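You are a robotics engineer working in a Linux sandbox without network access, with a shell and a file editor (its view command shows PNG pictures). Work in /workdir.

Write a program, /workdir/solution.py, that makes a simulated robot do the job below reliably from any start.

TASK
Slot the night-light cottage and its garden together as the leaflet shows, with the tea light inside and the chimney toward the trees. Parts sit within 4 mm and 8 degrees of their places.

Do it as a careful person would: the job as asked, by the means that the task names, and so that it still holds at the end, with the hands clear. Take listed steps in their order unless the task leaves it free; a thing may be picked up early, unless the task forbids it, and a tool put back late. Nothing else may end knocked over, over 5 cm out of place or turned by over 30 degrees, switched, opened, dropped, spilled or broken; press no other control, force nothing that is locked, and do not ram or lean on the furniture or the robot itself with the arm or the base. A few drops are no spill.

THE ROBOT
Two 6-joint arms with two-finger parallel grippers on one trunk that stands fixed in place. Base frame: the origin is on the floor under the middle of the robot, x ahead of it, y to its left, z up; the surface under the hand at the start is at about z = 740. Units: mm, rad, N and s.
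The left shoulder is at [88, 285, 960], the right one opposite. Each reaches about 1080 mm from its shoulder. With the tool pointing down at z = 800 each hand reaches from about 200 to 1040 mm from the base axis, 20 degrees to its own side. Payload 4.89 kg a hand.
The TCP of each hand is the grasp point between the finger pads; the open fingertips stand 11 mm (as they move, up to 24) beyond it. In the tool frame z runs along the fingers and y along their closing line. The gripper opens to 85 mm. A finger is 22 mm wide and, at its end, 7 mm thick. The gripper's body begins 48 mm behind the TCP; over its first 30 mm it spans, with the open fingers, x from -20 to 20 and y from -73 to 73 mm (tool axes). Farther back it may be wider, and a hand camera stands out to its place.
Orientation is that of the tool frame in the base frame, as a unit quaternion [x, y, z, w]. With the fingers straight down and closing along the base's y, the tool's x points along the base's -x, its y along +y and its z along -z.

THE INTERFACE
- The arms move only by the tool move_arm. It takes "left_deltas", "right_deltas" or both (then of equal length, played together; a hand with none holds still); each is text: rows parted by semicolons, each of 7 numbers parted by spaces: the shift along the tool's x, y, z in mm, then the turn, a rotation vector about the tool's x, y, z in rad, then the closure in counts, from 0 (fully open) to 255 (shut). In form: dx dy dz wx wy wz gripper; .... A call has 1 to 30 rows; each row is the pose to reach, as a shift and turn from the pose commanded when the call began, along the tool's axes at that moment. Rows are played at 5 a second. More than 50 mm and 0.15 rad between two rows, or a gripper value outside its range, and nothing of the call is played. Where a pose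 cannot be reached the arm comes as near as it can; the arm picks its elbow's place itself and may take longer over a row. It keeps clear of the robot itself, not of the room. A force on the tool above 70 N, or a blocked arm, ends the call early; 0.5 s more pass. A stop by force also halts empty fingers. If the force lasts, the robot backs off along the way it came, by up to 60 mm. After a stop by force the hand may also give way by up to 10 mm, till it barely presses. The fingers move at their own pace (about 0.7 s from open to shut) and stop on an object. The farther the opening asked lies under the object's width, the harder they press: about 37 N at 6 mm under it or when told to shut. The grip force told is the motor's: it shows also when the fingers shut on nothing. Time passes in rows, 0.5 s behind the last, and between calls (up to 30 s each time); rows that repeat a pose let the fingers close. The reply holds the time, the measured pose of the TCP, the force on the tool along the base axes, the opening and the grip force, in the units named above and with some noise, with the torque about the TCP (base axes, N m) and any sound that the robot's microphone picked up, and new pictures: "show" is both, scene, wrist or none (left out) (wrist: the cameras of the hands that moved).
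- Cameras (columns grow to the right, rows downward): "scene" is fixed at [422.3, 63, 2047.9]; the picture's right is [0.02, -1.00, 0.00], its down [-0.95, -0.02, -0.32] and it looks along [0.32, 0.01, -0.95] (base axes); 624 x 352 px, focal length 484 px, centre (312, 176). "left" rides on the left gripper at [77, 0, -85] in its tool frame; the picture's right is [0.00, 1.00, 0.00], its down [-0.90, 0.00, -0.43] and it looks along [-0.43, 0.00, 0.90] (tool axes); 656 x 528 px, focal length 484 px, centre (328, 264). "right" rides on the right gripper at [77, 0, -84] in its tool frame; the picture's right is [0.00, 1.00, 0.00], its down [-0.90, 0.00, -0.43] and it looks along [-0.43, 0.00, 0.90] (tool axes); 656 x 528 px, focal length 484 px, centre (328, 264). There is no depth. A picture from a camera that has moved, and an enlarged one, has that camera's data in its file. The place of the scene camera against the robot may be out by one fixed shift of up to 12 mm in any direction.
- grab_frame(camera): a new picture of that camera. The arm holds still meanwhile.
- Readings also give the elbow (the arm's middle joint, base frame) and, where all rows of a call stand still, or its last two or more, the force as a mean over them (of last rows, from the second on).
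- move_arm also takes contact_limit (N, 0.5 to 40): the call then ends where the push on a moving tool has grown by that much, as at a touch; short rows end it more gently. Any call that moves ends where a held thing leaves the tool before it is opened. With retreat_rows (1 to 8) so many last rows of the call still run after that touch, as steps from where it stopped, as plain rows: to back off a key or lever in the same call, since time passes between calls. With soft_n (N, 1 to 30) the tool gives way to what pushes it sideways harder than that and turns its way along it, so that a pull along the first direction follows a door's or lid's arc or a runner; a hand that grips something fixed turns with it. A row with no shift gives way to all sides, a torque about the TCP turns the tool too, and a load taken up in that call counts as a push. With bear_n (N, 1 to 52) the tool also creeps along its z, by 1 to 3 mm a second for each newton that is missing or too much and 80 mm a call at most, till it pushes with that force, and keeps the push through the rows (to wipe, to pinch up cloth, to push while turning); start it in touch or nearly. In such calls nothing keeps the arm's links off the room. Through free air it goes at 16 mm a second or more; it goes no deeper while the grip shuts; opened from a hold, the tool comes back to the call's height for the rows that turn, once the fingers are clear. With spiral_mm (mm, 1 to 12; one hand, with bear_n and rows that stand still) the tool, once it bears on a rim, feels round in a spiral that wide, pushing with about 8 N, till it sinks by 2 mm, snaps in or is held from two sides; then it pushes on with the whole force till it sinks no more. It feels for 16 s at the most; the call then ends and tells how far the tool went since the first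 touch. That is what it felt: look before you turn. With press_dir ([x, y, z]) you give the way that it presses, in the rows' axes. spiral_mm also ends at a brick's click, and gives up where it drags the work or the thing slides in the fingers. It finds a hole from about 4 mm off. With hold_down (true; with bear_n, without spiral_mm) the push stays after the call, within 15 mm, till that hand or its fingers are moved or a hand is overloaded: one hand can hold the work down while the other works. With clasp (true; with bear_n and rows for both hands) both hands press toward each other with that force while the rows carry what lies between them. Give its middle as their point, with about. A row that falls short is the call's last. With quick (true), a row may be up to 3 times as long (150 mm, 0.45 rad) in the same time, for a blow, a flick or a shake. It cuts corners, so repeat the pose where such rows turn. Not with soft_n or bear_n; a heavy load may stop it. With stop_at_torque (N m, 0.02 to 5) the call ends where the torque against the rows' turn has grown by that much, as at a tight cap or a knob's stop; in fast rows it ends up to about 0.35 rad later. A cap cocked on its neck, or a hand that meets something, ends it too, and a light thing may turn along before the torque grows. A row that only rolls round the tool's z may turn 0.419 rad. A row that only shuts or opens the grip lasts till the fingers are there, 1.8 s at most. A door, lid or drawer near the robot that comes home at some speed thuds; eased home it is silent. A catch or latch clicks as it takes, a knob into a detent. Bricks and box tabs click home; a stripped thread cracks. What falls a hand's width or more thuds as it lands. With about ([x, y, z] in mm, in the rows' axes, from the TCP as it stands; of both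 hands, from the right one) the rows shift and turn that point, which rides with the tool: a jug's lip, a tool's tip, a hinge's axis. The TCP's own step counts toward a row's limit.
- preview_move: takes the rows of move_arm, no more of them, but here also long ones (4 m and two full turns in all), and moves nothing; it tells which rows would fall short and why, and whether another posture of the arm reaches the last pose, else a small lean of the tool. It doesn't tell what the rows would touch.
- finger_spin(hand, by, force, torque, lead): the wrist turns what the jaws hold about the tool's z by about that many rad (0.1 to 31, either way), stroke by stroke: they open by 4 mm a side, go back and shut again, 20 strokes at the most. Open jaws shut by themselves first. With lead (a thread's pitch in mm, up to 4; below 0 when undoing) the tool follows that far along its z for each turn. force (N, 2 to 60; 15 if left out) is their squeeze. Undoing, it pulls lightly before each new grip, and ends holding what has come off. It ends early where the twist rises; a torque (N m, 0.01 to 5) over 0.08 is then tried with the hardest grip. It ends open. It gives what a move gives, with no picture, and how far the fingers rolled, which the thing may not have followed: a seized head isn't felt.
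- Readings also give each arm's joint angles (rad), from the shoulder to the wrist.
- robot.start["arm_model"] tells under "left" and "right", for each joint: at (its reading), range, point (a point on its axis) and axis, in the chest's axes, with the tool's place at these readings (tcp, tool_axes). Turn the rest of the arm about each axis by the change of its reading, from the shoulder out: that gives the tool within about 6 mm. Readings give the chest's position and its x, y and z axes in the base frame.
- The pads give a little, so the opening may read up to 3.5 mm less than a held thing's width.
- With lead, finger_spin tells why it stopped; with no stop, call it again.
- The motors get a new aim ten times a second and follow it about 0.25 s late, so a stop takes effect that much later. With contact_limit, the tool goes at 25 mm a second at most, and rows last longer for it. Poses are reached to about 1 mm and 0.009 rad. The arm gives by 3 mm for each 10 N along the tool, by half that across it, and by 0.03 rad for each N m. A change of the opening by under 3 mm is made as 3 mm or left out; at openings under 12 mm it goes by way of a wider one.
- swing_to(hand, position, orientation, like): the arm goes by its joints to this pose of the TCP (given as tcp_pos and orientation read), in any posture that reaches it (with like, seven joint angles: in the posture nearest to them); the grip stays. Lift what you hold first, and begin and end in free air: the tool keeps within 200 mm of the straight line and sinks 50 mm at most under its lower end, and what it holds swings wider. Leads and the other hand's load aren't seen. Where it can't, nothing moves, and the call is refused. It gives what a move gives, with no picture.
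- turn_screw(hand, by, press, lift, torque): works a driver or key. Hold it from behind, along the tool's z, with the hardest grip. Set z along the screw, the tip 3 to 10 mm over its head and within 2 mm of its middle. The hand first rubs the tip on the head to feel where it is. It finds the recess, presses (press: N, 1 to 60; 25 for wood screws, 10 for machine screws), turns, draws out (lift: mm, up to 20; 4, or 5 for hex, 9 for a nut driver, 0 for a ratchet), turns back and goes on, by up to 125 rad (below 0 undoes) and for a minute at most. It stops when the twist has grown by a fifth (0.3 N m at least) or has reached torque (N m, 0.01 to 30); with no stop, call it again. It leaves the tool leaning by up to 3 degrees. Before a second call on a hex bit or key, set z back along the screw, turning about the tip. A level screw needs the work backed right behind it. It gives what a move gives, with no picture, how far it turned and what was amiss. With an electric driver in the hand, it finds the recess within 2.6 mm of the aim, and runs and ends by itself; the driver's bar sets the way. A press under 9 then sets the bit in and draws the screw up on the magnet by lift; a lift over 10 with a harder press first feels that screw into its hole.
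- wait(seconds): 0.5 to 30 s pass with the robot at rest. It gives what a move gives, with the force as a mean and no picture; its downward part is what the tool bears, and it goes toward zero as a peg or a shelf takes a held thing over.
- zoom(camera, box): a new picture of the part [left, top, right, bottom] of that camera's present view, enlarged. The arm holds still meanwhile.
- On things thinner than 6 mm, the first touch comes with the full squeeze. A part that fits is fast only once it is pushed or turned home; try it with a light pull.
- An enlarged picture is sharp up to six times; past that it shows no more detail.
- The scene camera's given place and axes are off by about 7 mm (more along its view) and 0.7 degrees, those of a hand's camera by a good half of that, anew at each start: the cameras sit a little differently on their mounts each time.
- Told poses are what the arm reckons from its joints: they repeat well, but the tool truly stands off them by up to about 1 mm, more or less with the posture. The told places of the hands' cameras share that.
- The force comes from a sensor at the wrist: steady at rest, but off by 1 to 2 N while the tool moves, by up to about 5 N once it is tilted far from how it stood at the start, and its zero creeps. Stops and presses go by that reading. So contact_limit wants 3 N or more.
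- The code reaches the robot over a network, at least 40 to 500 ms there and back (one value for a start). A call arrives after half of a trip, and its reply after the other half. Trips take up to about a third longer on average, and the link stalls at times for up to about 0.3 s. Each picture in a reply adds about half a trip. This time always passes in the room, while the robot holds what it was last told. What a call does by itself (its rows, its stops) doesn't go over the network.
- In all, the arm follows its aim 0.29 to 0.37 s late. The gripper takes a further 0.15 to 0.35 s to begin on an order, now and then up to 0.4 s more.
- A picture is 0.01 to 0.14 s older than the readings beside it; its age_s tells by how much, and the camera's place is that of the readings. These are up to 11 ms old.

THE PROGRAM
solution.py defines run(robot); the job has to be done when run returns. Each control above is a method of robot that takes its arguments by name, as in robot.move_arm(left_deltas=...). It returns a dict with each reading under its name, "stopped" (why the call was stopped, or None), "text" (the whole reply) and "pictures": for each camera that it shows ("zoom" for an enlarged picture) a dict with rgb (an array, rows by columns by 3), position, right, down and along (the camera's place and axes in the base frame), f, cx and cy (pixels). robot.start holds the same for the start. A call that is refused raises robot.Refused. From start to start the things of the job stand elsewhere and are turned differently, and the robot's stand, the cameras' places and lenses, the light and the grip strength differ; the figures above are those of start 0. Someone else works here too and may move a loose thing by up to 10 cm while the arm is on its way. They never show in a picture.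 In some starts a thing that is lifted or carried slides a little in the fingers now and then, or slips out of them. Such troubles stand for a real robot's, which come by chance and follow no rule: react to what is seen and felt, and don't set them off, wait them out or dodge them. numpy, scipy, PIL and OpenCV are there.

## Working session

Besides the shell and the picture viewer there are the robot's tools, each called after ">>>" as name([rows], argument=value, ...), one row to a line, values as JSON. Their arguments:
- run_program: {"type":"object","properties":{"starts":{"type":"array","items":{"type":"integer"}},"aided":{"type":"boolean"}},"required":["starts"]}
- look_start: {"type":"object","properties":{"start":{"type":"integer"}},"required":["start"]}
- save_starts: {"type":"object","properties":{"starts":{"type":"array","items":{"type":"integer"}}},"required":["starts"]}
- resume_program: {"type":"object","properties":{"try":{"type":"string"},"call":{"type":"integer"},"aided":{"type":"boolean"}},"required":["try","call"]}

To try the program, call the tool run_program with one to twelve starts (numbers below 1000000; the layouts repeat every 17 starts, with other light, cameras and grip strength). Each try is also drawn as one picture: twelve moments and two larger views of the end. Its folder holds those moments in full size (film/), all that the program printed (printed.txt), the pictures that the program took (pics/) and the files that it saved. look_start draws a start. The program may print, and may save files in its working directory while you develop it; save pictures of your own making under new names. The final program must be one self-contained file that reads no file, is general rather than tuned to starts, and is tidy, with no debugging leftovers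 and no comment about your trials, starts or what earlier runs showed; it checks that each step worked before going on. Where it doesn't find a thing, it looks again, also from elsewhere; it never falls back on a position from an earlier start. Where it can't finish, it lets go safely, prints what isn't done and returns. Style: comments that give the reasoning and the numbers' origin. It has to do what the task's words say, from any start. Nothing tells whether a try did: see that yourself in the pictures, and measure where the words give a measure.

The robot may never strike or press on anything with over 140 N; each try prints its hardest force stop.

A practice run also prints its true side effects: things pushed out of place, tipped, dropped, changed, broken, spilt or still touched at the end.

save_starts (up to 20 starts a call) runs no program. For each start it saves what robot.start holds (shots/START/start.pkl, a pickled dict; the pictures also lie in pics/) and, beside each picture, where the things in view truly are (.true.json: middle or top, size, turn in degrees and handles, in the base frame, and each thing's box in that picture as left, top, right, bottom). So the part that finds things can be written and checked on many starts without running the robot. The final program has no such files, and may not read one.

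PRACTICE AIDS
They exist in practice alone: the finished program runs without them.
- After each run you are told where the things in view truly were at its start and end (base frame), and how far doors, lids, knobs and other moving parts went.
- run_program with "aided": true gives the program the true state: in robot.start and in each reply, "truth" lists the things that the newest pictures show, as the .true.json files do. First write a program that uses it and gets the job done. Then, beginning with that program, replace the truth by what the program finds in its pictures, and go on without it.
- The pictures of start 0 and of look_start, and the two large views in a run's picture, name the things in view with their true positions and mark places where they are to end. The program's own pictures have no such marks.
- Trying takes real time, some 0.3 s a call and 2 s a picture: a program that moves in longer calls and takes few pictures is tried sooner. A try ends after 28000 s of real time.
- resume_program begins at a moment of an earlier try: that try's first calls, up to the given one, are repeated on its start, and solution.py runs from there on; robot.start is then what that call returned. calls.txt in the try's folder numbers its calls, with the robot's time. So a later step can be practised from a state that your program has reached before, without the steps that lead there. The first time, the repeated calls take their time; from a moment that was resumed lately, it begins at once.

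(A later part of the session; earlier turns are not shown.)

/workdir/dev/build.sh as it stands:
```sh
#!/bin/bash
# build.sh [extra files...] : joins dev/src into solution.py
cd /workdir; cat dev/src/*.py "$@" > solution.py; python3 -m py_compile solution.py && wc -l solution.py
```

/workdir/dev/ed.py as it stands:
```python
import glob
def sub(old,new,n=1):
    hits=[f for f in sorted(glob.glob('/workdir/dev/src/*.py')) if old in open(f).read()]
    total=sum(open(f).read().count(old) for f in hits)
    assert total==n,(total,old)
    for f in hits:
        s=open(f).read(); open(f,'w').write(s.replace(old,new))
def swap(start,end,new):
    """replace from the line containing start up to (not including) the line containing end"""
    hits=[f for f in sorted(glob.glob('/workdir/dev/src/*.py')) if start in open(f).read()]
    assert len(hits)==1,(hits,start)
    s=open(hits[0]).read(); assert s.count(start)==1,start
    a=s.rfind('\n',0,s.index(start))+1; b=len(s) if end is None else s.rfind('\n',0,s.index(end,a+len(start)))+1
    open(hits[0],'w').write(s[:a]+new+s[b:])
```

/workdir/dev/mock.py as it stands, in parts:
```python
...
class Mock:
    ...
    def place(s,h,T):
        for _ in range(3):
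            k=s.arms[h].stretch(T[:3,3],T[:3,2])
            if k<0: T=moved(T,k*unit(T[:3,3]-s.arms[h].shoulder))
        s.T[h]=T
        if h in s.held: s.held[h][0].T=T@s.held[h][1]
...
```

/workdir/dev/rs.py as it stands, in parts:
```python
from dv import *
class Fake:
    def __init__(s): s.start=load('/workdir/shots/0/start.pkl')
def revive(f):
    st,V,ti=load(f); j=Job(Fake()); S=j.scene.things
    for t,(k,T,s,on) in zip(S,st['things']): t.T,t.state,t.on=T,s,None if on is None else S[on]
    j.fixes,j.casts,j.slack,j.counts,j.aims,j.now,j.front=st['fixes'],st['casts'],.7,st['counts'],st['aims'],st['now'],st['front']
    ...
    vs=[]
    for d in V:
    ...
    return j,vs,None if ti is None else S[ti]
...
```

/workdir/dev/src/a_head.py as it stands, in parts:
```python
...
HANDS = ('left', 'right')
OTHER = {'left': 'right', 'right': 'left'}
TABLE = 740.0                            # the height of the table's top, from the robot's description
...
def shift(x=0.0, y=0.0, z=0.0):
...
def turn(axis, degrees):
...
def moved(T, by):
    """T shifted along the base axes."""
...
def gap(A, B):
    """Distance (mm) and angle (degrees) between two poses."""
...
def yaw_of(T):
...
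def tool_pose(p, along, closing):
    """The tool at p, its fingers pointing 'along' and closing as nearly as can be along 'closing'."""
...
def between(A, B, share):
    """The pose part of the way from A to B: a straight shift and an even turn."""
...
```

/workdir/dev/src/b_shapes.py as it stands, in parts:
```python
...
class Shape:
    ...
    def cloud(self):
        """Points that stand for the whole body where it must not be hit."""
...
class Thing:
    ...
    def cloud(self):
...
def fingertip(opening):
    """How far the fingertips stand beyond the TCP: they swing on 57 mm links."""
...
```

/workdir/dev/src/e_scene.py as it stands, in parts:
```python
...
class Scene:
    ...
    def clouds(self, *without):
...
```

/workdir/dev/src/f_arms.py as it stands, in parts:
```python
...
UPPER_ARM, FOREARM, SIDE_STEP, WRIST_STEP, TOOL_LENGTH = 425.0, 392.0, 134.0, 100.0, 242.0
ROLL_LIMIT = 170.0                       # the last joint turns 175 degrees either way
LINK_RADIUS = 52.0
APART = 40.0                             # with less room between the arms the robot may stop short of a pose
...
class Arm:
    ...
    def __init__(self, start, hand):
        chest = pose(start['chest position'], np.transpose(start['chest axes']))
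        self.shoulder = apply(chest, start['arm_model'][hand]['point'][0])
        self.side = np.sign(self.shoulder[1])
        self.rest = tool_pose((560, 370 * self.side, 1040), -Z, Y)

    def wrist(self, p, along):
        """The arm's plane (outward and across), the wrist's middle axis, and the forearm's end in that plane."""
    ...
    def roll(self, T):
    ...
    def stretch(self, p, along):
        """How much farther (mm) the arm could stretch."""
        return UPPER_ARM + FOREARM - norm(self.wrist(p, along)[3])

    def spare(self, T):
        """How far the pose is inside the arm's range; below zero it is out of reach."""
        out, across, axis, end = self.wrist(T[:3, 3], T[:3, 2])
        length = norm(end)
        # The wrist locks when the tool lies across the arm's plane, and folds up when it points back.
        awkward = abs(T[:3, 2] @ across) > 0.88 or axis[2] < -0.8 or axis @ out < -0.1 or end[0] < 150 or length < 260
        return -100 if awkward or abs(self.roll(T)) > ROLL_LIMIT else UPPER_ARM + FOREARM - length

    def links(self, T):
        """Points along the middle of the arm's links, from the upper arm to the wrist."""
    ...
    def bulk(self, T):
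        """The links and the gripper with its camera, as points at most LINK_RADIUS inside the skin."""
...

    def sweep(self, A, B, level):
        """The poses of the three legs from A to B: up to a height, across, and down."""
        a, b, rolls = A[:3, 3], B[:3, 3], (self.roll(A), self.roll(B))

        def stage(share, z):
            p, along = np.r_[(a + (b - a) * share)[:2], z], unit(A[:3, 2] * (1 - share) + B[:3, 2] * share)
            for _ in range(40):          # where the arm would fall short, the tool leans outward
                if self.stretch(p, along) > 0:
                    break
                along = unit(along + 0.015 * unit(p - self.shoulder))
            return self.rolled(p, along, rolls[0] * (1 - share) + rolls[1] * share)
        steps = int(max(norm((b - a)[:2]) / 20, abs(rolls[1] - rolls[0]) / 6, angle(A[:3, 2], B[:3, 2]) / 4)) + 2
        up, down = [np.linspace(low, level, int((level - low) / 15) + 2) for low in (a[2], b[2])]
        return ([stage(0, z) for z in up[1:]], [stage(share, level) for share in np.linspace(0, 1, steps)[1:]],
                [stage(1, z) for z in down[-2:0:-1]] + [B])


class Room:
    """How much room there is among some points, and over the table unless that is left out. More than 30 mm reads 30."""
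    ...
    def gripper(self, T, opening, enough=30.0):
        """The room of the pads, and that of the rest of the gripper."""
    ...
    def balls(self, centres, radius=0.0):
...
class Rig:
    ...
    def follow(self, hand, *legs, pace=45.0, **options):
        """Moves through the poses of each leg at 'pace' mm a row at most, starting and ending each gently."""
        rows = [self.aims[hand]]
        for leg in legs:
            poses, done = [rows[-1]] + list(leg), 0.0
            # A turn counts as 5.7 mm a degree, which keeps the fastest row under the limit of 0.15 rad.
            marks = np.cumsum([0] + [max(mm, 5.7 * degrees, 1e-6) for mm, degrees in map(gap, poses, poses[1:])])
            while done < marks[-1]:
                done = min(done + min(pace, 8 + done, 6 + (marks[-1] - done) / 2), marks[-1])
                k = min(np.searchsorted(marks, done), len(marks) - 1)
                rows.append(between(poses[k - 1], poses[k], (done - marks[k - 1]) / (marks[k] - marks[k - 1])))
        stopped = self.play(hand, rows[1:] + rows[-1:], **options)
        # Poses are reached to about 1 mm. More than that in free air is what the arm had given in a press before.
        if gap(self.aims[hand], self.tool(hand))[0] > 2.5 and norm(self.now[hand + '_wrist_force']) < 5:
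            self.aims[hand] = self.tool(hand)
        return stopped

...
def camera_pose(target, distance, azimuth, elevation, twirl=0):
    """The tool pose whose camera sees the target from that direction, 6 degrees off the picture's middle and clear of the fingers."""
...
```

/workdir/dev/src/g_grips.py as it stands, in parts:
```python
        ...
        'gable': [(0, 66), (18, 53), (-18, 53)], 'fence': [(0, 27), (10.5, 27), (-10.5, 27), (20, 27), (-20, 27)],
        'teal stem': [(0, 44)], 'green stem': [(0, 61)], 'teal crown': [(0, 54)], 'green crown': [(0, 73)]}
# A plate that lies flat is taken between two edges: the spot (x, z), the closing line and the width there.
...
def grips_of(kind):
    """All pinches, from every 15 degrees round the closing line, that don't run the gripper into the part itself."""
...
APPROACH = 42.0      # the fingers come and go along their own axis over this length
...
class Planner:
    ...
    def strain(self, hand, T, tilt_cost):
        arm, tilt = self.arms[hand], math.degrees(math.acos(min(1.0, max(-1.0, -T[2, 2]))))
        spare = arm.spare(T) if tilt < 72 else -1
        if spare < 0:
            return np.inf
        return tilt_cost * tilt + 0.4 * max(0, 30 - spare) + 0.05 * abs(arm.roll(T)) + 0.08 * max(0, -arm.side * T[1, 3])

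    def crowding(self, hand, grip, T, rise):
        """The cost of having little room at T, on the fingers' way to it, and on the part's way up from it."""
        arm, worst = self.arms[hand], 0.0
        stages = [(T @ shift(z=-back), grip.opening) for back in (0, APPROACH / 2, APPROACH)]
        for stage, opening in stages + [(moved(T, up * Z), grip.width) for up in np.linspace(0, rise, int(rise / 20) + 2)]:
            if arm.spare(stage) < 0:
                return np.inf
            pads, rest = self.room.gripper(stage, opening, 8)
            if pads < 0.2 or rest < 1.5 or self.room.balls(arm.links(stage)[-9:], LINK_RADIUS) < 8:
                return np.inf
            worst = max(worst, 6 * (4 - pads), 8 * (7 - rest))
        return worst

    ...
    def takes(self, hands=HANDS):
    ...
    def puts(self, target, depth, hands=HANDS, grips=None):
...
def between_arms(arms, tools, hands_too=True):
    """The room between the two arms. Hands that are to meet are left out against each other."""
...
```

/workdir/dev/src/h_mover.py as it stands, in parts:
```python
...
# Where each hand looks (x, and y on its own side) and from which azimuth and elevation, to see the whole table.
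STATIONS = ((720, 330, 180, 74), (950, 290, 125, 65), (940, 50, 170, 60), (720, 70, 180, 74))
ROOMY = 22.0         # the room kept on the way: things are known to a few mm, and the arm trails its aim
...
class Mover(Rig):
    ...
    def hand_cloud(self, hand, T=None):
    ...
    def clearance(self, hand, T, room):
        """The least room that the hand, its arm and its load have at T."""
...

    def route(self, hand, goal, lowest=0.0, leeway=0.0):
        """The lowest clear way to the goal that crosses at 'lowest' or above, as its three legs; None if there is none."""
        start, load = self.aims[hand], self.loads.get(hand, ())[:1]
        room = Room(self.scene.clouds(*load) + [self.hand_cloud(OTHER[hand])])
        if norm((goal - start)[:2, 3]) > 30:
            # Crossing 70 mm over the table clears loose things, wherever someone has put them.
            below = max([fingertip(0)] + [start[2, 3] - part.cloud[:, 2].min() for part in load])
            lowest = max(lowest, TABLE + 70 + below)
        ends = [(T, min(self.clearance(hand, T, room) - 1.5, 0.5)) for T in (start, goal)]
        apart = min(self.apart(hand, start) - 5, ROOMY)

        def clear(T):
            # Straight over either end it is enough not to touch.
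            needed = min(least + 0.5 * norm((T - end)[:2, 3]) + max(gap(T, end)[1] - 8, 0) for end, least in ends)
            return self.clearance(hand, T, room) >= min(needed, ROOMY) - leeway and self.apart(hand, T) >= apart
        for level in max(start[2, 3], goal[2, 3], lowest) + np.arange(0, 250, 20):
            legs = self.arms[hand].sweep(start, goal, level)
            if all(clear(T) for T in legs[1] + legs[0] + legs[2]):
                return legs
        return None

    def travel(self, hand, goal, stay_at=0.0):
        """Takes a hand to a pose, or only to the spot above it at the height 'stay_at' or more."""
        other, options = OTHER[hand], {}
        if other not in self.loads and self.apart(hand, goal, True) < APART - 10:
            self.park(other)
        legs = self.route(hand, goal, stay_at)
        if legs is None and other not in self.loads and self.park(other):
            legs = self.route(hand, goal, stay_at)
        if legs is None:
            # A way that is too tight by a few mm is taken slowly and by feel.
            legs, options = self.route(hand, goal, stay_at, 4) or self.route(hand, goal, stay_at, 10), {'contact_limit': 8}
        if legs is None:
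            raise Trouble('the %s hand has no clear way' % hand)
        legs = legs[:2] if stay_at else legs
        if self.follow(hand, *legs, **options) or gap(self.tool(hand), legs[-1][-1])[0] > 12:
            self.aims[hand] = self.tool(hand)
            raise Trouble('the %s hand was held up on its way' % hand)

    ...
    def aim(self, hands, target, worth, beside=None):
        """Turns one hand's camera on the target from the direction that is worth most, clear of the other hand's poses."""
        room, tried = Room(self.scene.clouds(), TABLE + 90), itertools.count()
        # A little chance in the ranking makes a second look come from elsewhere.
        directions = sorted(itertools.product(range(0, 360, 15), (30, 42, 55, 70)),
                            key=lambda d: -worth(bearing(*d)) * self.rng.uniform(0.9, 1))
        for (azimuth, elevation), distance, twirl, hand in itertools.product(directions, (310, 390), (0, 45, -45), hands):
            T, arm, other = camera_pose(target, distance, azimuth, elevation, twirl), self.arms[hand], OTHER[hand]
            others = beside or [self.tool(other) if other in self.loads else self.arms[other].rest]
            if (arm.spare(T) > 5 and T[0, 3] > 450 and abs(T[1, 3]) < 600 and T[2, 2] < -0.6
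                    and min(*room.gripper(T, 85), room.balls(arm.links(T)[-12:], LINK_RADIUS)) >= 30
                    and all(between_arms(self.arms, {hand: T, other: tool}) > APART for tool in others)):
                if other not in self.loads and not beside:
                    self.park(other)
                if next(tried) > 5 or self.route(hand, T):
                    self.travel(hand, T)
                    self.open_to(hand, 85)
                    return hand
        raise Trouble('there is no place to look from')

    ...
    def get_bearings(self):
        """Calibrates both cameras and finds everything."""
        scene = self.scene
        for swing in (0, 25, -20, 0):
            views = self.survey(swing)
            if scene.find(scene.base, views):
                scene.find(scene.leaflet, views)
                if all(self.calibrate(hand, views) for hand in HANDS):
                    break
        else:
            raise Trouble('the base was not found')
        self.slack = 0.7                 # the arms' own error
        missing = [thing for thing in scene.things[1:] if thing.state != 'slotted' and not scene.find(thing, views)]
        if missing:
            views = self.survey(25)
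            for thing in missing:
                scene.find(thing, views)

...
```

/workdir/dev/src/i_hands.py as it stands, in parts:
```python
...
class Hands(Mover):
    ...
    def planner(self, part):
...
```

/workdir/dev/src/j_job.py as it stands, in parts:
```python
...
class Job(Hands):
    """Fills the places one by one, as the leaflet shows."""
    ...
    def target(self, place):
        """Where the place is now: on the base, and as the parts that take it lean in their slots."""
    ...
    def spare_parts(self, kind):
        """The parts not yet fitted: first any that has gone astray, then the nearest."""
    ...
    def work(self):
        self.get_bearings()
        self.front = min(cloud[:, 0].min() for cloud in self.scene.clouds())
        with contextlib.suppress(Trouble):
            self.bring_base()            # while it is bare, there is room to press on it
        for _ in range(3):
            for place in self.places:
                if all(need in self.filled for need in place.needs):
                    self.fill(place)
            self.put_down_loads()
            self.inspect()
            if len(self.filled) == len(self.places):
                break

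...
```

View /workdir/dev/a.png

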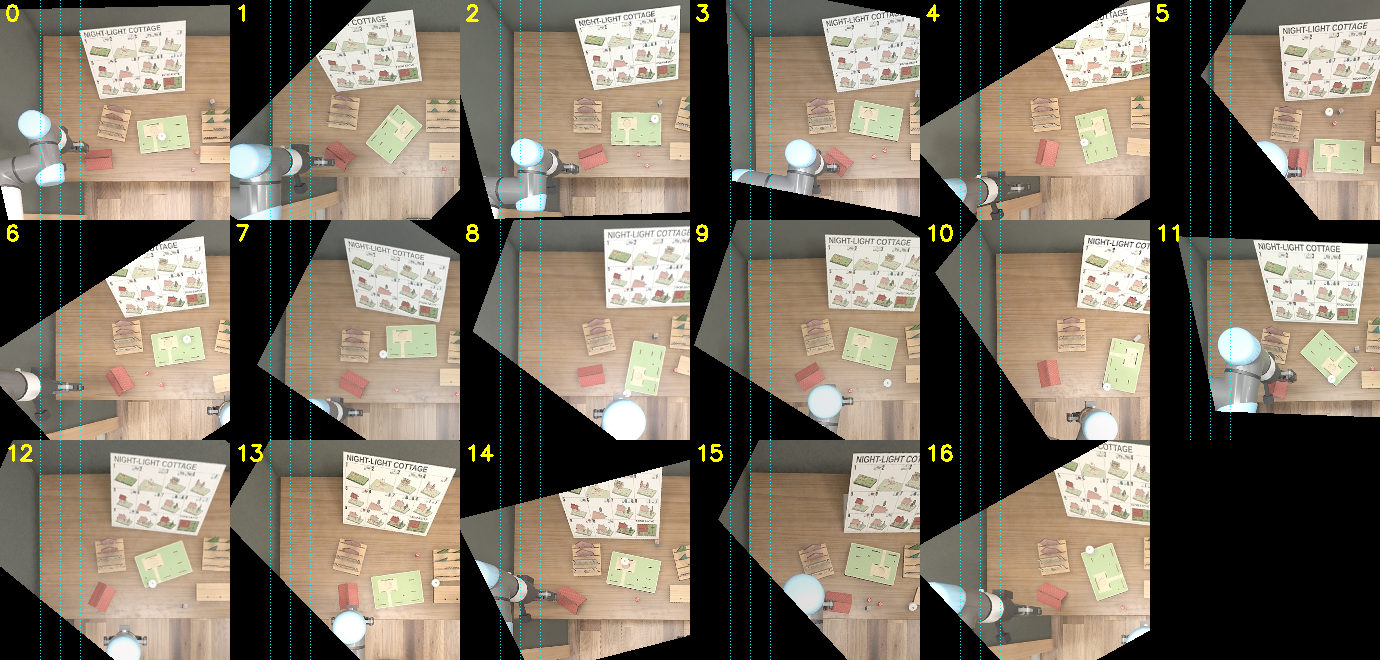

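```bash
cd /workdir/dev; cat > e1.py <<'E'
from ed import *
sub("""        self.rest = tool_pose((560, 370 * self.side, 1040), -Z, Y)
""","""        self.rest = tool_pose((470, 350 * self.side, 1040), -Z, Y)
        # A wall stands at the table's left end, 600 mm or more from the robot's middle; the right side is open.
        self.bound = 560 if hand == 'left' else 750
""")
sub("""        return UPPER_ARM + FOREARM - norm(self.wrist(p, along)[3])
""","""        return REACH - norm(self.wrist(p, along)[3])
""")
sub("ROLL_LIMIT else UPPER_ARM + FOREARM - length","ROLL_LIMIT else REACH - length")
sub("ROLL_LIMIT = 170.0 ","REACH = UPPER_ARM + FOREARM - 4          # the last millimetres of a straight arm are not to be relied on\nROLL_LIMIT = 170.0 ")
sub("""    def sweep(self, A, B, level):""","""    def keeps_in(self, T):
        return np.max(self.side * self.bulk(T)[:, 1]) + LINK_RADIUS < self.bound

    def sweep(self, A, B, level):""")
sub("arm.spare(T) > 5 and T[0, 3] > 450 and abs(T[1, 3]) < 600 and T[2, 2] < -0.6","arm.spare(T) > 5 and T[0, 3] > 450 and T[2, 2] < -0.6 and arm.keeps_in(T)")
sub("""            if arm.spare(stage) < 0:
                return np.inf
            pads""","""            if arm.spare(stage) < 0 or not arm.keeps_in(stage):
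                return np.inf
            pads""")
sub("""        return tilt_cost * tilt + 0.4 * max(0, 30 - spare) + 0.05 * abs(arm.roll(T)) + 0.08 * max(0, -arm.side * T[1, 3])
""","""        across = -arm.side * (T[1, 3] - TOOL_LENGTH * T[1, 2])          # how far the wrist is on the other arm's side
        return tilt_cost * tilt + 0.3 * max(0, 30 - spare) + max(0, 8 - spare) + 0.05 * abs(arm.roll(T)) + 0.08 * max(0, across)
""")
sub("""        self.slack = 0.7                 # the arms' own error
""","""        self.slack = 0.7                 # the arms' own error
""")
sub("""        self.front = min(cloud[:, 0].min() for cloud in self.scene.clouds())
""","""        points = np.vstack(self.scene.clouds(self.scene.leaflet))
        self.front = points[:, 0].min()
        # The wall is never nearer than 200 mm to the things.
        self.arms['left'].bound = max(self.arms['left'].bound, points[:, 1].max() + 160)
""")
swap("    def route(self, hand, goal, lowest=0.0, leeway=0.0):","    def travel(self, hand",'''    def doorstep(self, hand, T, room):
        """T, or a pose back from it along the fingers if the way straight up is roomier from there."""
        enough, best = min(self.clearance(hand, T, room), 6) - 0.5, (-np.inf, T)
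        for back in (0, 20, 40):
            step = T @ shift(z=-back)
            way = [between(T, step, share) for share in (0.25, 0.5, 0.75, 1)] + [moved(step, up * Z) for up in range(6, 130, 6)]
            best = max(best, (min(self.clearance(hand, stage, room) for stage in way), step), key=lambda entry: entry[0])
            if best[0] > enough:
                break
        return best[1]

    def route(self, hand, goal, lowest=0.0, leeway=0.0):
        """The lowest clear way to the goal that crosses at 'lowest' or above, as legs: out, up, across, down and in; or None."""
        load = self.loads.get(hand, ())[:1]
        room = Room(self.scene.clouds(*load) + [self.hand_cloud(OTHER[hand])])
        first, last = self.aims[hand], goal
        if norm((last - first)[:2, 3]) > 30:
            # Crossing 70 mm over the table clears loose things, wherever someone has put them.
            below = max([fingertip(0)] + [first[2, 3] - part.cloud[:, 2].min() for part in load])
            lowest = max(lowest, TABLE + 70 + below)
        if lowest or abs((last - first)[2, 3]) > 30:
            first, last = self.doorstep(hand, first, room), self.doorstep(hand, last, room)
        ends = [(T, min(self.clearance(hand, T, room) - 1.5, 0.5)) for T in (first, last)]
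        apart = min(self.apart(hand, first) - 5, ROOMY)

        def clear(T):
            # Straight over either end it is enough not to touch.
            needed = min(least + 0.5 * norm((T - end)[:2, 3]) + max(gap(T, end)[1] - 8, 0) for end, least in ends)
            return self.clearance(hand, T, room) >= min(needed, ROOMY) - leeway and self.apart(hand, T) >= apart
        for level in max(first[2, 3], last[2, 3], lowest) + np.arange(0, 250, 20):
            up, across, down = self.arms[hand].sweep(first, last, level)
            if all(clear(T) for T in across + up + down):
                return [first], up, across, down, [goal]
        return None

''')
sub("legs = legs[:2] if stay_at else legs","legs = legs[:3] if stay_at else legs")
sub("            while done < marks[-1]:","            while done < marks[-1] - 0.01:")
sub("The poses of the three legs from A to B: up to a height, across, and down.","The poses on the way from A to B: up to a height, across, and down.")
E
python3 e1.py; cat > t14.py <<'E'
from rs import *
j=Job(Fake()); arm=j.arms['left']
def out(T): return int(np.max(arm.bulk(T)[:,1])+52)
print(out(arm.rest),arm.spare(arm.rest),j.arms['right'].spare(j.arms['right'].rest))
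for sw in (0,25,-20):
    print([(out(T),int(arm.spare(T))) for T in [camera_pose(np.array([x,y,TABLE]),460,az+sw,el) for x,y,az,el in STATIONS]])
E
python3 t14.py
```

```text
518 377.11950523305245 376.9987938728861
[(508, 175), (569, 24), (396, 69), (405, 103)]
[(494, 170), (532, 59), (356, 31), (397, 94)]
[(519, 175), (587, -14), (419, 72), (411, 107)]
```

```bash
cd /workdir/dev; python3 - <<'E'
from ed import *
sub("(950, 290, 125, 65)","(930, 255, 135, 67)")
E
python3 t14.py; sed -n 1,200p t12.py | head -40; export OMP_NUM_THREADS=1; (python3 mock.py 18 > o1.txt 2>&1 & python3 mock.py 25 > o2.txt 2>&1; wait); cat o1.txt o2.txt; cd ..; dev/build.sh dev/x_log.py
```

```text
518 377.11950523305245 376.9987938728861
[(508, 175), (514, 39), (396, 69), (405, 103)]
[(494, 170), (478, 58), (356, 31), (397, 94)]
[(519, 175), (533, 12), (419, 72), (411, 107)]
from dv import *
W=load('world1.pkl')
for d in DATA[int(sys.argv[1]):int(sys.argv[2])]:
    vs,_=dataset(d); true=[Thing(k,T) for k,T in W[d]]; o=d[-2:]; t0=time.time()
    V=[v for v in vs if v.tag=='survey']; cal=[v.T for v in V]
    for v in V: v.T=v.told; v.slack=5
    S=Scene(); o+=' raw %d%d e%.0f/%.0f |'%(S.find(S.base,V),S.find(S.leaflet,V),*gap(S.base.T,true[0].T))
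    for v,T in zip(V,cal): v.T=T; v.slack=.7
    for h in HANDS:
        c=cast_of([v for v in vs if v.hand==h and v.tag=='cal'],true[0])
        for v in vs:
            if v.hand==h: v.cast=c
    for t in S.things:
        if t.state=='slotted': continue
        ok=S.find(t,V); e=[(np.linalg.norm(u.middle-t.middle),angle(u.T[:3,2],t.T[:3,2]) if t.kind in ROUND else gap(u.T,t.T)[1]) for u in true if u.kind==t.kind]
        o+=' %s%s%s '%(t.kind[:4],'' if ok else ' NONE','' if t.state=='resting' else '*')+('e%.0f/%.0f'%min(e) if e and min(e)[0]<30 else '%d,%d t%d'%(*t.middle[:2],angle(t.T[:3,2],Z)))
    print(o,'%.0fs'%(time.time()-t0),flush=True)
    pickle.dump([(t.kind,t.T) for t in S.things],open('found_%s.pkl'%d[-2:],'wb'))
   MOCK drag base [-60.  -0.  -0.]
   MOCK drag wall rack [-35.  15.   0.]
teal crown: the right hand has no clear way
teal crown: the right hand has no clear way
teal crown: the right hand has no clear way
teal crown: the right hand has no clear way
teal crown: the right hand has no clear way
teal crown: the right hand has no clear way
teal crown: the right hand has no clear way
teal crown: the right hand has no clear way
green crown: the right hand has no clear way
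green crown: the left hand has no clear way
green crown: the right hand has no clear way
green crown: the right hand has no clear way
green crown: the right hand has no clear way
green crown: the left hand has no clear way
green crown: the right hand has no clear way
green crown: the right hand has no clear way
toadstool 1: the left hand has no clear way
toadstool 1: the left hand has no clear way
toadstool 1: the left hand has no clear way
toadstool 1: the left hand has no clear way
toadstool 1: the left hand has no clear way
toadstool 1: the right hand has no clear way
toadstool 1: the left hand has no clear way
toadstool 1: the right hand has no clear way
toadstool 2: the left hand has no clear way
toadstool 2: the left hand has no clear way
toadstool 2: the left hand has no clear way
toadstool 2: the left hand has no clear way
toadstool 2: the right hand has no clear way
toadstool 2: the right hand has no clear way
toadstool 2: the right hand has no clear way
toadstool 2: the right hand has no clear way
fence 1: the right hand has no clear way
fence 1: the left hand has no clear way
fence 1: the right hand has no clear way
fence 1: the right hand has no clear way
fence 1: the left hand has no clear way
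fence 1: the left hand has no clear way
fence 1: the left hand has no clear way
fence 1: the left hand has no clear way
fence 2: the right hand has no clear way
fence 2: the left hand has no clear way
fence 2: the right hand has no clear way
fence 2: the left hand has no clear way
fence 2: the left hand has no clear way
fence 2: the left hand has no clear way
fence 2: the left hand has no clear way
fence 2: the left hand has no clear way
fence 3: the left hand has no clear way
fence 3: the right hand has no clear way
fence 3: the right hand has no clear way
fence 3: the right hand has no clear way
fence 3: the left hand has no clear way
fence 3: the right hand has no clear way
fence 3: the left hand has no clear way
fence 3: the left hand has no clear way
Stopped: the right hand has no clear way
Not done: teal crown, green crown, toadstool 1, toadstool 2, fence 1, fence 2, fence 3
18 DR tetR7 dolL5 wilL6 gaeL9 DR gaeL9 rofL3 chyL4 temR96 grmR102 | in 9  calls 227 pics 105 sim 683s cpu 321s
   MOCK drag tree rack [-25. -30.   0.]
Done: all parts were seen in their places.
25 tetL22 dolL4 wilL4 gaeL8 gaeL30 rofL5 chyR27 DR temR26 SD temR44 HO grmR42 tenR18 grnR22 tolR38 tolR35 feeR39 feeR34 feeR36 | in 16  calls 393 pics 176 sim 1082s cpu 108s
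2175 solution.py
```

```bash
cd /workdir/dev; grep -A4 "== teal crown" mk/18/log.txt | cut -c1-150; grep -A14 "== teal stem" mk/25/log.txt | cut -c1-180; ls mk/18 | grep trouble | head -3; cat > t14.py <<'E'
from rs import *
j,_,_=revive(sorted(glob.glob('mk/18/trouble_*.pkl'))[0])
for h in HANDS:
  arm=j.arms[h]; room=Room(j.scene.clouds()+[j.hand_cloud(OTHER[h])]); T=j.aims[h]
  print(h,T[:3,2:].T,arm.roll(T),j.apart(h,T,True),j.apart(h,T))
  for leg in arm.sweep(T,arm.rest,max(1040,T[2,3])):
    for T in leg[::2]: print(T[:3,3].round(),T[:3,2].round(2),np.round(room.gripper(T,5)),round(room.balls(arm.links(T)[-12:],52)),round(j.apart(h,T)),round(arm.spare(T)))
    print()
E
python3 t14.py
```

```text
 599 #309 ===== teal crown
 609 #311 TROUBLE in travel the right hand has no clear way 0.96/1864 0.89/168 0.95/174 0.00/0 | None [np.float64(85.1), np.float64(15.9)]
 609 #311 TROUBLE in travel the right hand has no clear way 0.96/1864 0.89/168 0.95/174 0.00/0 | None [np.float64(85.1), np.float64(15.9)]
 609 #311 TROUBLE in travel the right hand has no clear way 0.96/1864 0.89/168 0.95/174 0.00/0 | None [np.float64(85.1), np.float64(15.9)]
 609 #311 TROUBLE in travel the right hand has no clear way 0.96/1864 0.89/168 0.95/174 0.00/0 | None [np.float64(85.1), np.float64(15.9)]
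 446 #244 ===== teal stem
 457 #248 DRAG tree rack [-25. -30.   0.]
 493 #261 take teal stem slotted [ 912.1 -292.8  772.1] tilt 0 right cost 26 tool tilt 45 w 5.0
 505 #267  closed 4.9 off [-0.4 -0.4  0.2] [0, 0, 0]
 507 #268 SET_DOWN right
 536 #278  find teal stem True resting [ -0.    0.5 -25.1] tilt 90
 536 #278  moved teal stem [ 12.8 -23.4   2.  -87.8 -22.1  22.4]
 536 #278  moved toadstool [-2.3 -0.8  0.  -0.  -0.   0. ]
 551 #283 take teal stem resting [ 672.  -145.6  742.5] tilt 90 right cost 44 tool tilt 0 w 42
 566 #290  closed 41.8 off [ 0.5 -0.6 -0.6] [0, 0, 0]
 568 #291 HAND_OVER right
 578 #296  gauge 0.99/360 slid [-0.8 -0.1  0.7 -0.3  0.1  0.1]
 579 #299  gauge 1.00/376 slid [-0.1 -0.  -0.2 -0.  -0.2  0.1]
 585 #303  closed 4.9 off [-0.7 -0.5  0.3] [0, 0, 0]
 605 #312  gauge 0.99/254 slid [ 0.6 -0.2 -0.6  0.3 -0.1  1.2]
trouble_0311.pkl
trouble_0316.pkl
trouble_0321.pkl
left [[   0.    0.   -1.]
 [ 470.  350. 1040.]] 9.111235092817537 26.455737473585373 26.455737473585373
[ 470.  350. 1040.] [ 0.  0. -1.] [30. 30.] 30 26 377

[ 470.  350. 1040.] [ 0.  0. -1.] [30. 30.] 30 26 377

[ 470.  350. 1040.] [-0. -0. -1.] [30. 30.] 30 26 377

right [[  0.54  -0.46  -0.7 ]
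 [648.63 112.68 846.11]] 83.74269758222216 26.00594400766903 26.00594400766903
[649. 113. 861.] [ 0.54 -0.46 -0.7 ] [29. 10.] 22 21 130
[649. 113. 891.] [ 0.54 -0.46 -0.7 ] [30.  2.] 10 16 127
[649. 113. 921.] [ 0.54 -0.46 -0.7 ] [30. -4.] 9 7 122
[649. 113. 951.] [ 0.54 -0.46 -0.7 ] [30. -2.] 12 3 116
[649. 113. 980.] [ 0.54 -0.46 -0.7 ] [30. 10.] 17 7 109
[ 649.  113. 1010.] [ 0.54 -0.46 -0.7 ] [30. 10.] 30 19 101
[ 649.  113. 1040.] [ 0.54 -0.46 -0.7 ] [30.  4.] 28 32 91

[ 641.   94. 1040.] [ 0.52 -0.45 -0.72] [30. 26.] 30 51 108
[ 627.   57. 1040.] [ 0.49 -0.42 -0.76] [30. 30.] 30 91 142
[ 613.   20. 1040.] [ 0.45 -0.39 -0.8 ] [30. 30.] 30 133 175
[ 599.  -17. 1040.] [ 0.41 -0.36 -0.84] [30. 30.] 30 177 206
[ 584.  -54. 1040.] [ 0.37 -0.32 -0.87] [30. 30.] 30 221 236
[ 570.  -91. 1040.] [ 0.33 -0.28 -0.9 ] [30. 30.] 30 266 263
[ 556. -128. 1040.] [ 0.28 -0.24 -0.93] [30. 30.] 30 312 288
[ 541. -165. 1040.] [ 0.23 -0.2  -0.95] [30. 30.] 30 358 311
[ 527. -202. 1040.] [ 0.18 -0.16 -0.97] [30. 30.] 30 373 331
[ 513. -239. 1040.] [ 0.14 -0.12 -0.98] [30. 30.] 30 375 347
[ 499. -276. 1040.] [ 0.09 -0.08 -0.99] [30. 30.] 30 372 361
[ 484. -313. 1040.] [ 0.04 -0.04 -1.  ] [30. 30.] 30 365 371
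[ 470. -350. 1040.] [ 0.  0. -1.] [30. 30.] 30 356 377

[ 470. -350. 1040.] [-0. -0. -1.] [30. 30.] 30 356 377
```

```bash
cd /workdir/dev; grep -h "take teal stem\|take green stem" ../runs/014*/log.txt; cat > t14.py <<'E'
from rs import *
for f in ('mk/25/step_0244.pkl',sorted(glob.glob('mk/18/step_*.pkl'))[7]):
  j,_,_=revive(f); place=j.places[7]; part=j.spare_parts(place.kind)[0]; pl=j.planner(part)
  tk=pl.takes(); pu=pl.puts(j.target(place),place.depth); print(f,part.middle,yaw_of(part.T),j.target(place)[:3,3],yaw_of(j.target(place)))
  for g in grips_of(place.kind):
    if g.fine and g.G[1,1]>0 and g.cost==0:
        T=part.T@g.G
        print('tilt %3d'%np.degrees(np.arcsin(g.G[0,2])),np.round(pl.room.gripper(T,16)),np.round(pl.room.gripper(part.T@turn(Z,180)@g.G,16)),[[(int(min(t[h,g][0],999)),int(min(t[h,g][1]()[0],999))) if (h,g) in t else None for t in (tk,pu)] for h in HANDS])
E
python3 t14.py
```

```text
 614 #254 take teal stem slotted [ 896.5 -237.8  771.7] tilt 0 right cost 76 tool tilt 45 w 5.0
 666 #280 take green stem slotted [ 934.4 -152.6  780.5] tilt 0 right cost 33 tool tilt 15 w 5.0
 600 #254 take teal stem slotted [ 895.1 -353.2  771.8] tilt 0 right cost 75 tool tilt 45 w 5.0
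 656 #280 take green stem slotted [ 936.9 -270.3  780.6] tilt 0 right cost 8 tool tilt 0 w 5.0
mk/25/step_0244.pkl [ 936.84 -263.36  771.75] -94.82315435281066 [819.91 -45.61 745.5 ] -10.701906133158422
tilt  75 [ 21. -19.] [ 21. -19.] [[None, None], [None, None]]
tilt  59 [20. -4.] [19. 14.] [[None, None], [(35, 35), None]]
tilt  45 [19.  8.] [19.  8.] [[None, (46, 999)], [(27, 27), (46, 999)]]
tilt  29 [20.  0.] [20.  0.] [[None, (32, 999)], [(19, 999), (31, 999)]]
tilt  14 [22. -4.] [22. -4.] [[None, (18, 18)], [(11, 999), (16, 16)]]
tilt   0 [23. -5.] [23. -5.] [[None, (5, 5)], [(4, 999), (1, 1)]]
tilt -14 [22. -4.] [22. -4.] [[None, (26, 26)], [(12, 999), (21, 22)]]
tilt -29 [20.  0.] [20.  0.] [[None, (40, 999)], [(19, 999), (37, 999)]]
tilt -45 [19.  8.] [19.  8.] [[None, (54, 999)], [(26, 26), (52, 999)]]
tilt -59 [19. 15.] [20. -4.] [[None, None], [(33, 33), None]]
tilt -75 [21. 15.] [21. -8.] [[None, None], [None, None]]
mk/18/step_0255.pkl [ 929.97 -212.28  771.75] -89.8717754551509 [715.47 131.06 745.5 ] 140.7266113859265
tilt  75 [ 21. -19.] [ 21. -19.] [[None, None], [None, None]]
tilt  59 [20. -4.] [19. 14.] [[None, None], [(35, 35), None]]
tilt  45 [19.  8.] [19.  8.] [[None, (46, 46)], [(27, 27), (66, 68)]]
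tilt  29 [20.  0.] [20.  0.] [[None, (31, 31)], [(19, 999), (41, 50)]]
tilt  14 [22. -4.] [22. -4.] [[None, (16, 16)], [(11, 999), (27, 27)]]
tilt   0 [23. -5.] [23. -5.] [[None, (1, 1)], [(6, 999), (14, 14)]]
tilt -14 [22. -4.] [22. -4.] [[None, (16, 16)], [(12, 999), (25, 25)]]
tilt -29 [20.  0.] [20.  0.] [[None, (30, 37)], [(19, 999), (37, 52)]]
tilt -45 [19.  8.] [19.  8.] [[None, (52, 52)], [(26, 26), (62, 69)]]
tilt -59 [19. 15.] [20. -4.] [[None, None], [(33, 33), None]]
tilt -75 [21. 15.] [21. -8.] [[None, None], [None, None]]
```

```bash
cd /workdir/dev; cat > e1.py <<'E'
from ed import *
sub("""        'teal stem': [(0, 44)], 'green stem': [(0, 61)], 'teal crown'""","""        'teal stem': [(0, 44), (7, 44), (-7, 44), (11, 44), (-11, 44)], 'green stem': [(0, 61), (7, 61), (-7, 61)],
        'teal crown'""")
sub("""        arm, worst = self.arms[hand], 0.0
""","""        arm, worst, other = self.arms[hand], 0.0, OTHER[hand]
        if any(between_arms(self.arms, {hand: moved(T, up * Z), other: self.arms[other].rest}) < APART for up in (0, 120)):
            return np.inf
""")
E
python3 e1.py; python3 t14.py | grep -v "tilt.*\(75\|59\)" > /dev/null;  export OMP_NUM_THREADS=1; (python3 mock.py 18 > o1.txt 2>&1 & python3 mock.py 25 > o2.txt 2>&1; wait); cat o1.txt o2.txt | uniq; grep -h "take.*stem" mk/18/log.txt mk/25/log.txt; cd ..; dev/build.sh dev/x_log.py
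```

```text
   MOCK drag base [-60.  -0.  -0.]
   MOCK drag wall rack [-35.  15.   0.]
teal crown: the right hand has no clear way
green crown: the right hand has no clear way
green crown: the left hand has no clear way
green crown: the right hand has no clear way
green crown: the left hand has no clear way
green crown: the right hand has no clear way
Done: all parts were seen in their places.
18 DR tetR7 dolL5 wilL6 gaeL9 DR gaeL9 rofL3 chyL4 temR75 grmR100 tolL68 tolR46 feeR111 feeR68 feeR31 tenR47 grnR52 | in 16  calls 355 pics 166 sim 1021s cpu 178s
   MOCK drag tree rack [-25. -30.   0.]
Done: all parts were seen in their places.
25 tetL22 dolL4 wilL4 gaeL8 gaeL30 rofL5 chyR27 temR69 DR grmR40 tenR17 grnR21 tolR38 tolR35 feeR39 feeR34 feeR36 | in 16  calls 353 pics 163 sim 982s cpu 104s
 507 #258 take teal stem slotted [ 929.2 -212.4  771.7] tilt 0 right cost 75 tool tilt 29 w 5.0
 565 #288 take green stem slotted [ 969.5 -128.4  780.9] tilt 0 right cost 100 tool tilt 44 w 5.0
 457 #248 take teal stem slotted [ 936.9 -263.5  771.9] tilt 0 right cost 69 tool tilt 15 w 5.0
 543 #288 take green stem slotted [ 958.4 -212.1  781.2] tilt 0 right cost 40 tool tilt 14 w 5.0
2178 solution.py
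```

```bash
cd /workdir/dev; cat > t14.py <<'E'
from rs import *
j,_,_=revive(sorted(glob.glob('mk/18/trouble_*.pkl'))[0])
for h in HANDS:
  arm=j.arms[h]; room=Room(j.scene.clouds()+[j.hand_cloud(OTHER[h])]); T=j.aims[h]
  print(h,T[:3,2:].T.round(2).tolist(),arm.roll(T),j.apart(h,T,True),j.apart(h,T), j.route(h,arm.rest) is not None)
  for leg in arm.sweep(T,arm.rest,max(1040,T[2,3])):
    for T in leg[::3][:5]: print(T[:3,3].round(),T[:3,2].round(2),np.round(room.gripper(T,5)),round(room.balls(arm.links(T)[-12:],52)),round(j.apart(h,T)),round(arm.spare(T)))
E
python3 t14.py; grep -A30 "== teal crown" mk/18/log.txt | cut -c1-100 | uniq | head -12
```

```text
left [[0.0, 0.0, -1.0], [470.0, 350.0, 1040.0]] 9.111235092817537 33.77438719480426 33.77438719480426 True
[ 470.  350. 1040.] [ 0.  0. -1.] [30. 30.] 30 34 377
[ 470.  350. 1040.] [ 0.  0. -1.] [30. 30.] 30 34 377
[ 470.  350. 1040.] [-0. -0. -1.] [30. 30.] 30 34 377
right [[0.52, -0.46, -0.72], [655.81, 106.75, 847.39]] 83.2158202013844 34.542978132826306 34.542978132826306 False
[656. 107. 862.] [ 0.52 -0.46 -0.72] [23. 23.] 30 31 128
[656. 107. 907.] [ 0.52 -0.46 -0.72] [30.  6.] 20 21 122
[656. 107. 951.] [ 0.52 -0.46 -0.72] [30.  9.] 24 14 114
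[656. 107. 996.] [ 0.52 -0.46 -0.72] [30. 16.] 30 24 102
[ 656.  107. 1040.] [ 0.52 -0.46 -0.72] [30. 10.] 30 41 89
[ 648.   88. 1040.] [ 0.51 -0.45 -0.74] [30. 30.] 30 59 106
[ 626.   34. 1040.] [ 0.46 -0.4  -0.79] [30. 30.] 30 119 156
[ 604.  -21. 1040.] [ 0.4  -0.35 -0.85] [30. 30.] 30 183 203
[ 581.  -76. 1040.] [ 0.34 -0.3  -0.89] [30. 30.] 30 248 247
[ 559. -131. 1040.] [ 0.27 -0.24 -0.93] [30. 30.] 30 316 286
[ 470. -350. 1040.] [-0. -0. -1.] [30. 30.] 30 357 377
 606 #311 ===== teal crown
 616 #313 TROUBLE in travel the right hand has no clear way 0.96/1741 0.90/174 0.90/201 0.00/0 | Non
 616 #313 ===== green crown
 616 #313 TROUBLE in travel the right hand has no clear way 0.96/1741 0.90/174 0.90/201 0.00/0 | Non
 616 #313 TROUBLE in travel the left hand has no clear way 0.96/1741 0.90/174 0.90/201 0.00/0 | None
 616 #313 TROUBLE in travel the right hand has no clear way 0.96/1741 0.90/174 0.90/201 0.00/0 | Non
 616 #313 TROUBLE in travel the left hand has no clear way 0.96/1741 0.90/174 0.90/201 0.00/0 | None
 616 #313 TROUBLE in travel the right hand has no clear way 0.96/1741 0.90/174 0.90/201 0.00/0 | Non
 616 #313 ===== toadstool 1
 625 #318  moved toadstool [-2.1 -2.2 -0.  -0.  -0.  -0. ]
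 625 #318 take toadstool resting [ 652.7 -176.1  757.1] tilt 0 left cost 68 tool tilt 15 w 22
 641 #325  closed 21.8 off [0.5 0.4 0.2] [0, 0, 0]
```

```bash
cd /workdir/dev; cat > e1.py <<'E'
from ed import *
sub("""        arm, worst, other = self.arms[hand], 0.0, OTHER[hand]
        if any(between_arms(self.arms, {hand: moved(T, up * Z), other: self.arms[other].rest}) < APART for up in (0, 120)):
            return np.inf
""","""        arm, worst, other = self.arms[hand], 0.0, OTHER[hand]
        if any(between_arms(self.arms, {hand: moved(T @ shift(z=-APPROACH), up * Z), other: self.arms[other].rest}) < APART
               for up in (0, 60, 120)):
            return np.inf
""")
sub("tool_pose((470, 350 * self.side, 1040), -Z, Y)","tool_pose((410, 375 * self.side, 1040), -Z, Y)")
sub("apart = min(self.apart(hand, first) - 5, ROOMY)","apart = min(self.apart(hand, first) - 5, ROOMY) - 2 * leeway")
E
python3 e1.py; python3 - <<'E'
from rs import *
j=Job(Fake()); arm=j.arms['left']; print(np.max(arm.bulk(arm.rest)[:,1])+52, arm.spare(arm.rest))
E
export OMP_NUM_THREADS=1; (python3 mock.py 18 > o1.txt 2>&1 & python3 mock.py 23 > o2.txt 2>&1; wait); cat o1.txt o2.txt | uniq; cd ..; dev/build.sh dev/x_log.py
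```

```text
530.5497878975957 419.29710954321274
   MOCK drag base [-60.  -0.  -0.]
   MOCK drag wall rack [-35.   5.  -0.]
fence 3: there is no place to look from
Done: all parts were seen in their places.
18 DR tetR7 dolL5 wilL6 gaeL9 DR gaeL10 rofL3 chyL4 temR75 grmR99 tenR47 grnR77 tolL67 tolR47 feeL96 feeR72 feeR56 SD feeR55 HO | in 16  calls 395 pics 171 sim 1092s cpu 113s
   MOCK drag base [-60. -30.   0.]
Done: all parts were seen in their places.
23 DR tetR8 dolL7 wilL8 gaeL5 gaeL34 rofL4 chyR72 SD chyR7 temR56 grmR43 tenR17 grnR19 tolL33 tolL41 feeR40 feeR30 feeR38 | in 16  calls 358 pics 161 sim 966s cpu 107s
2179 solution.py
```

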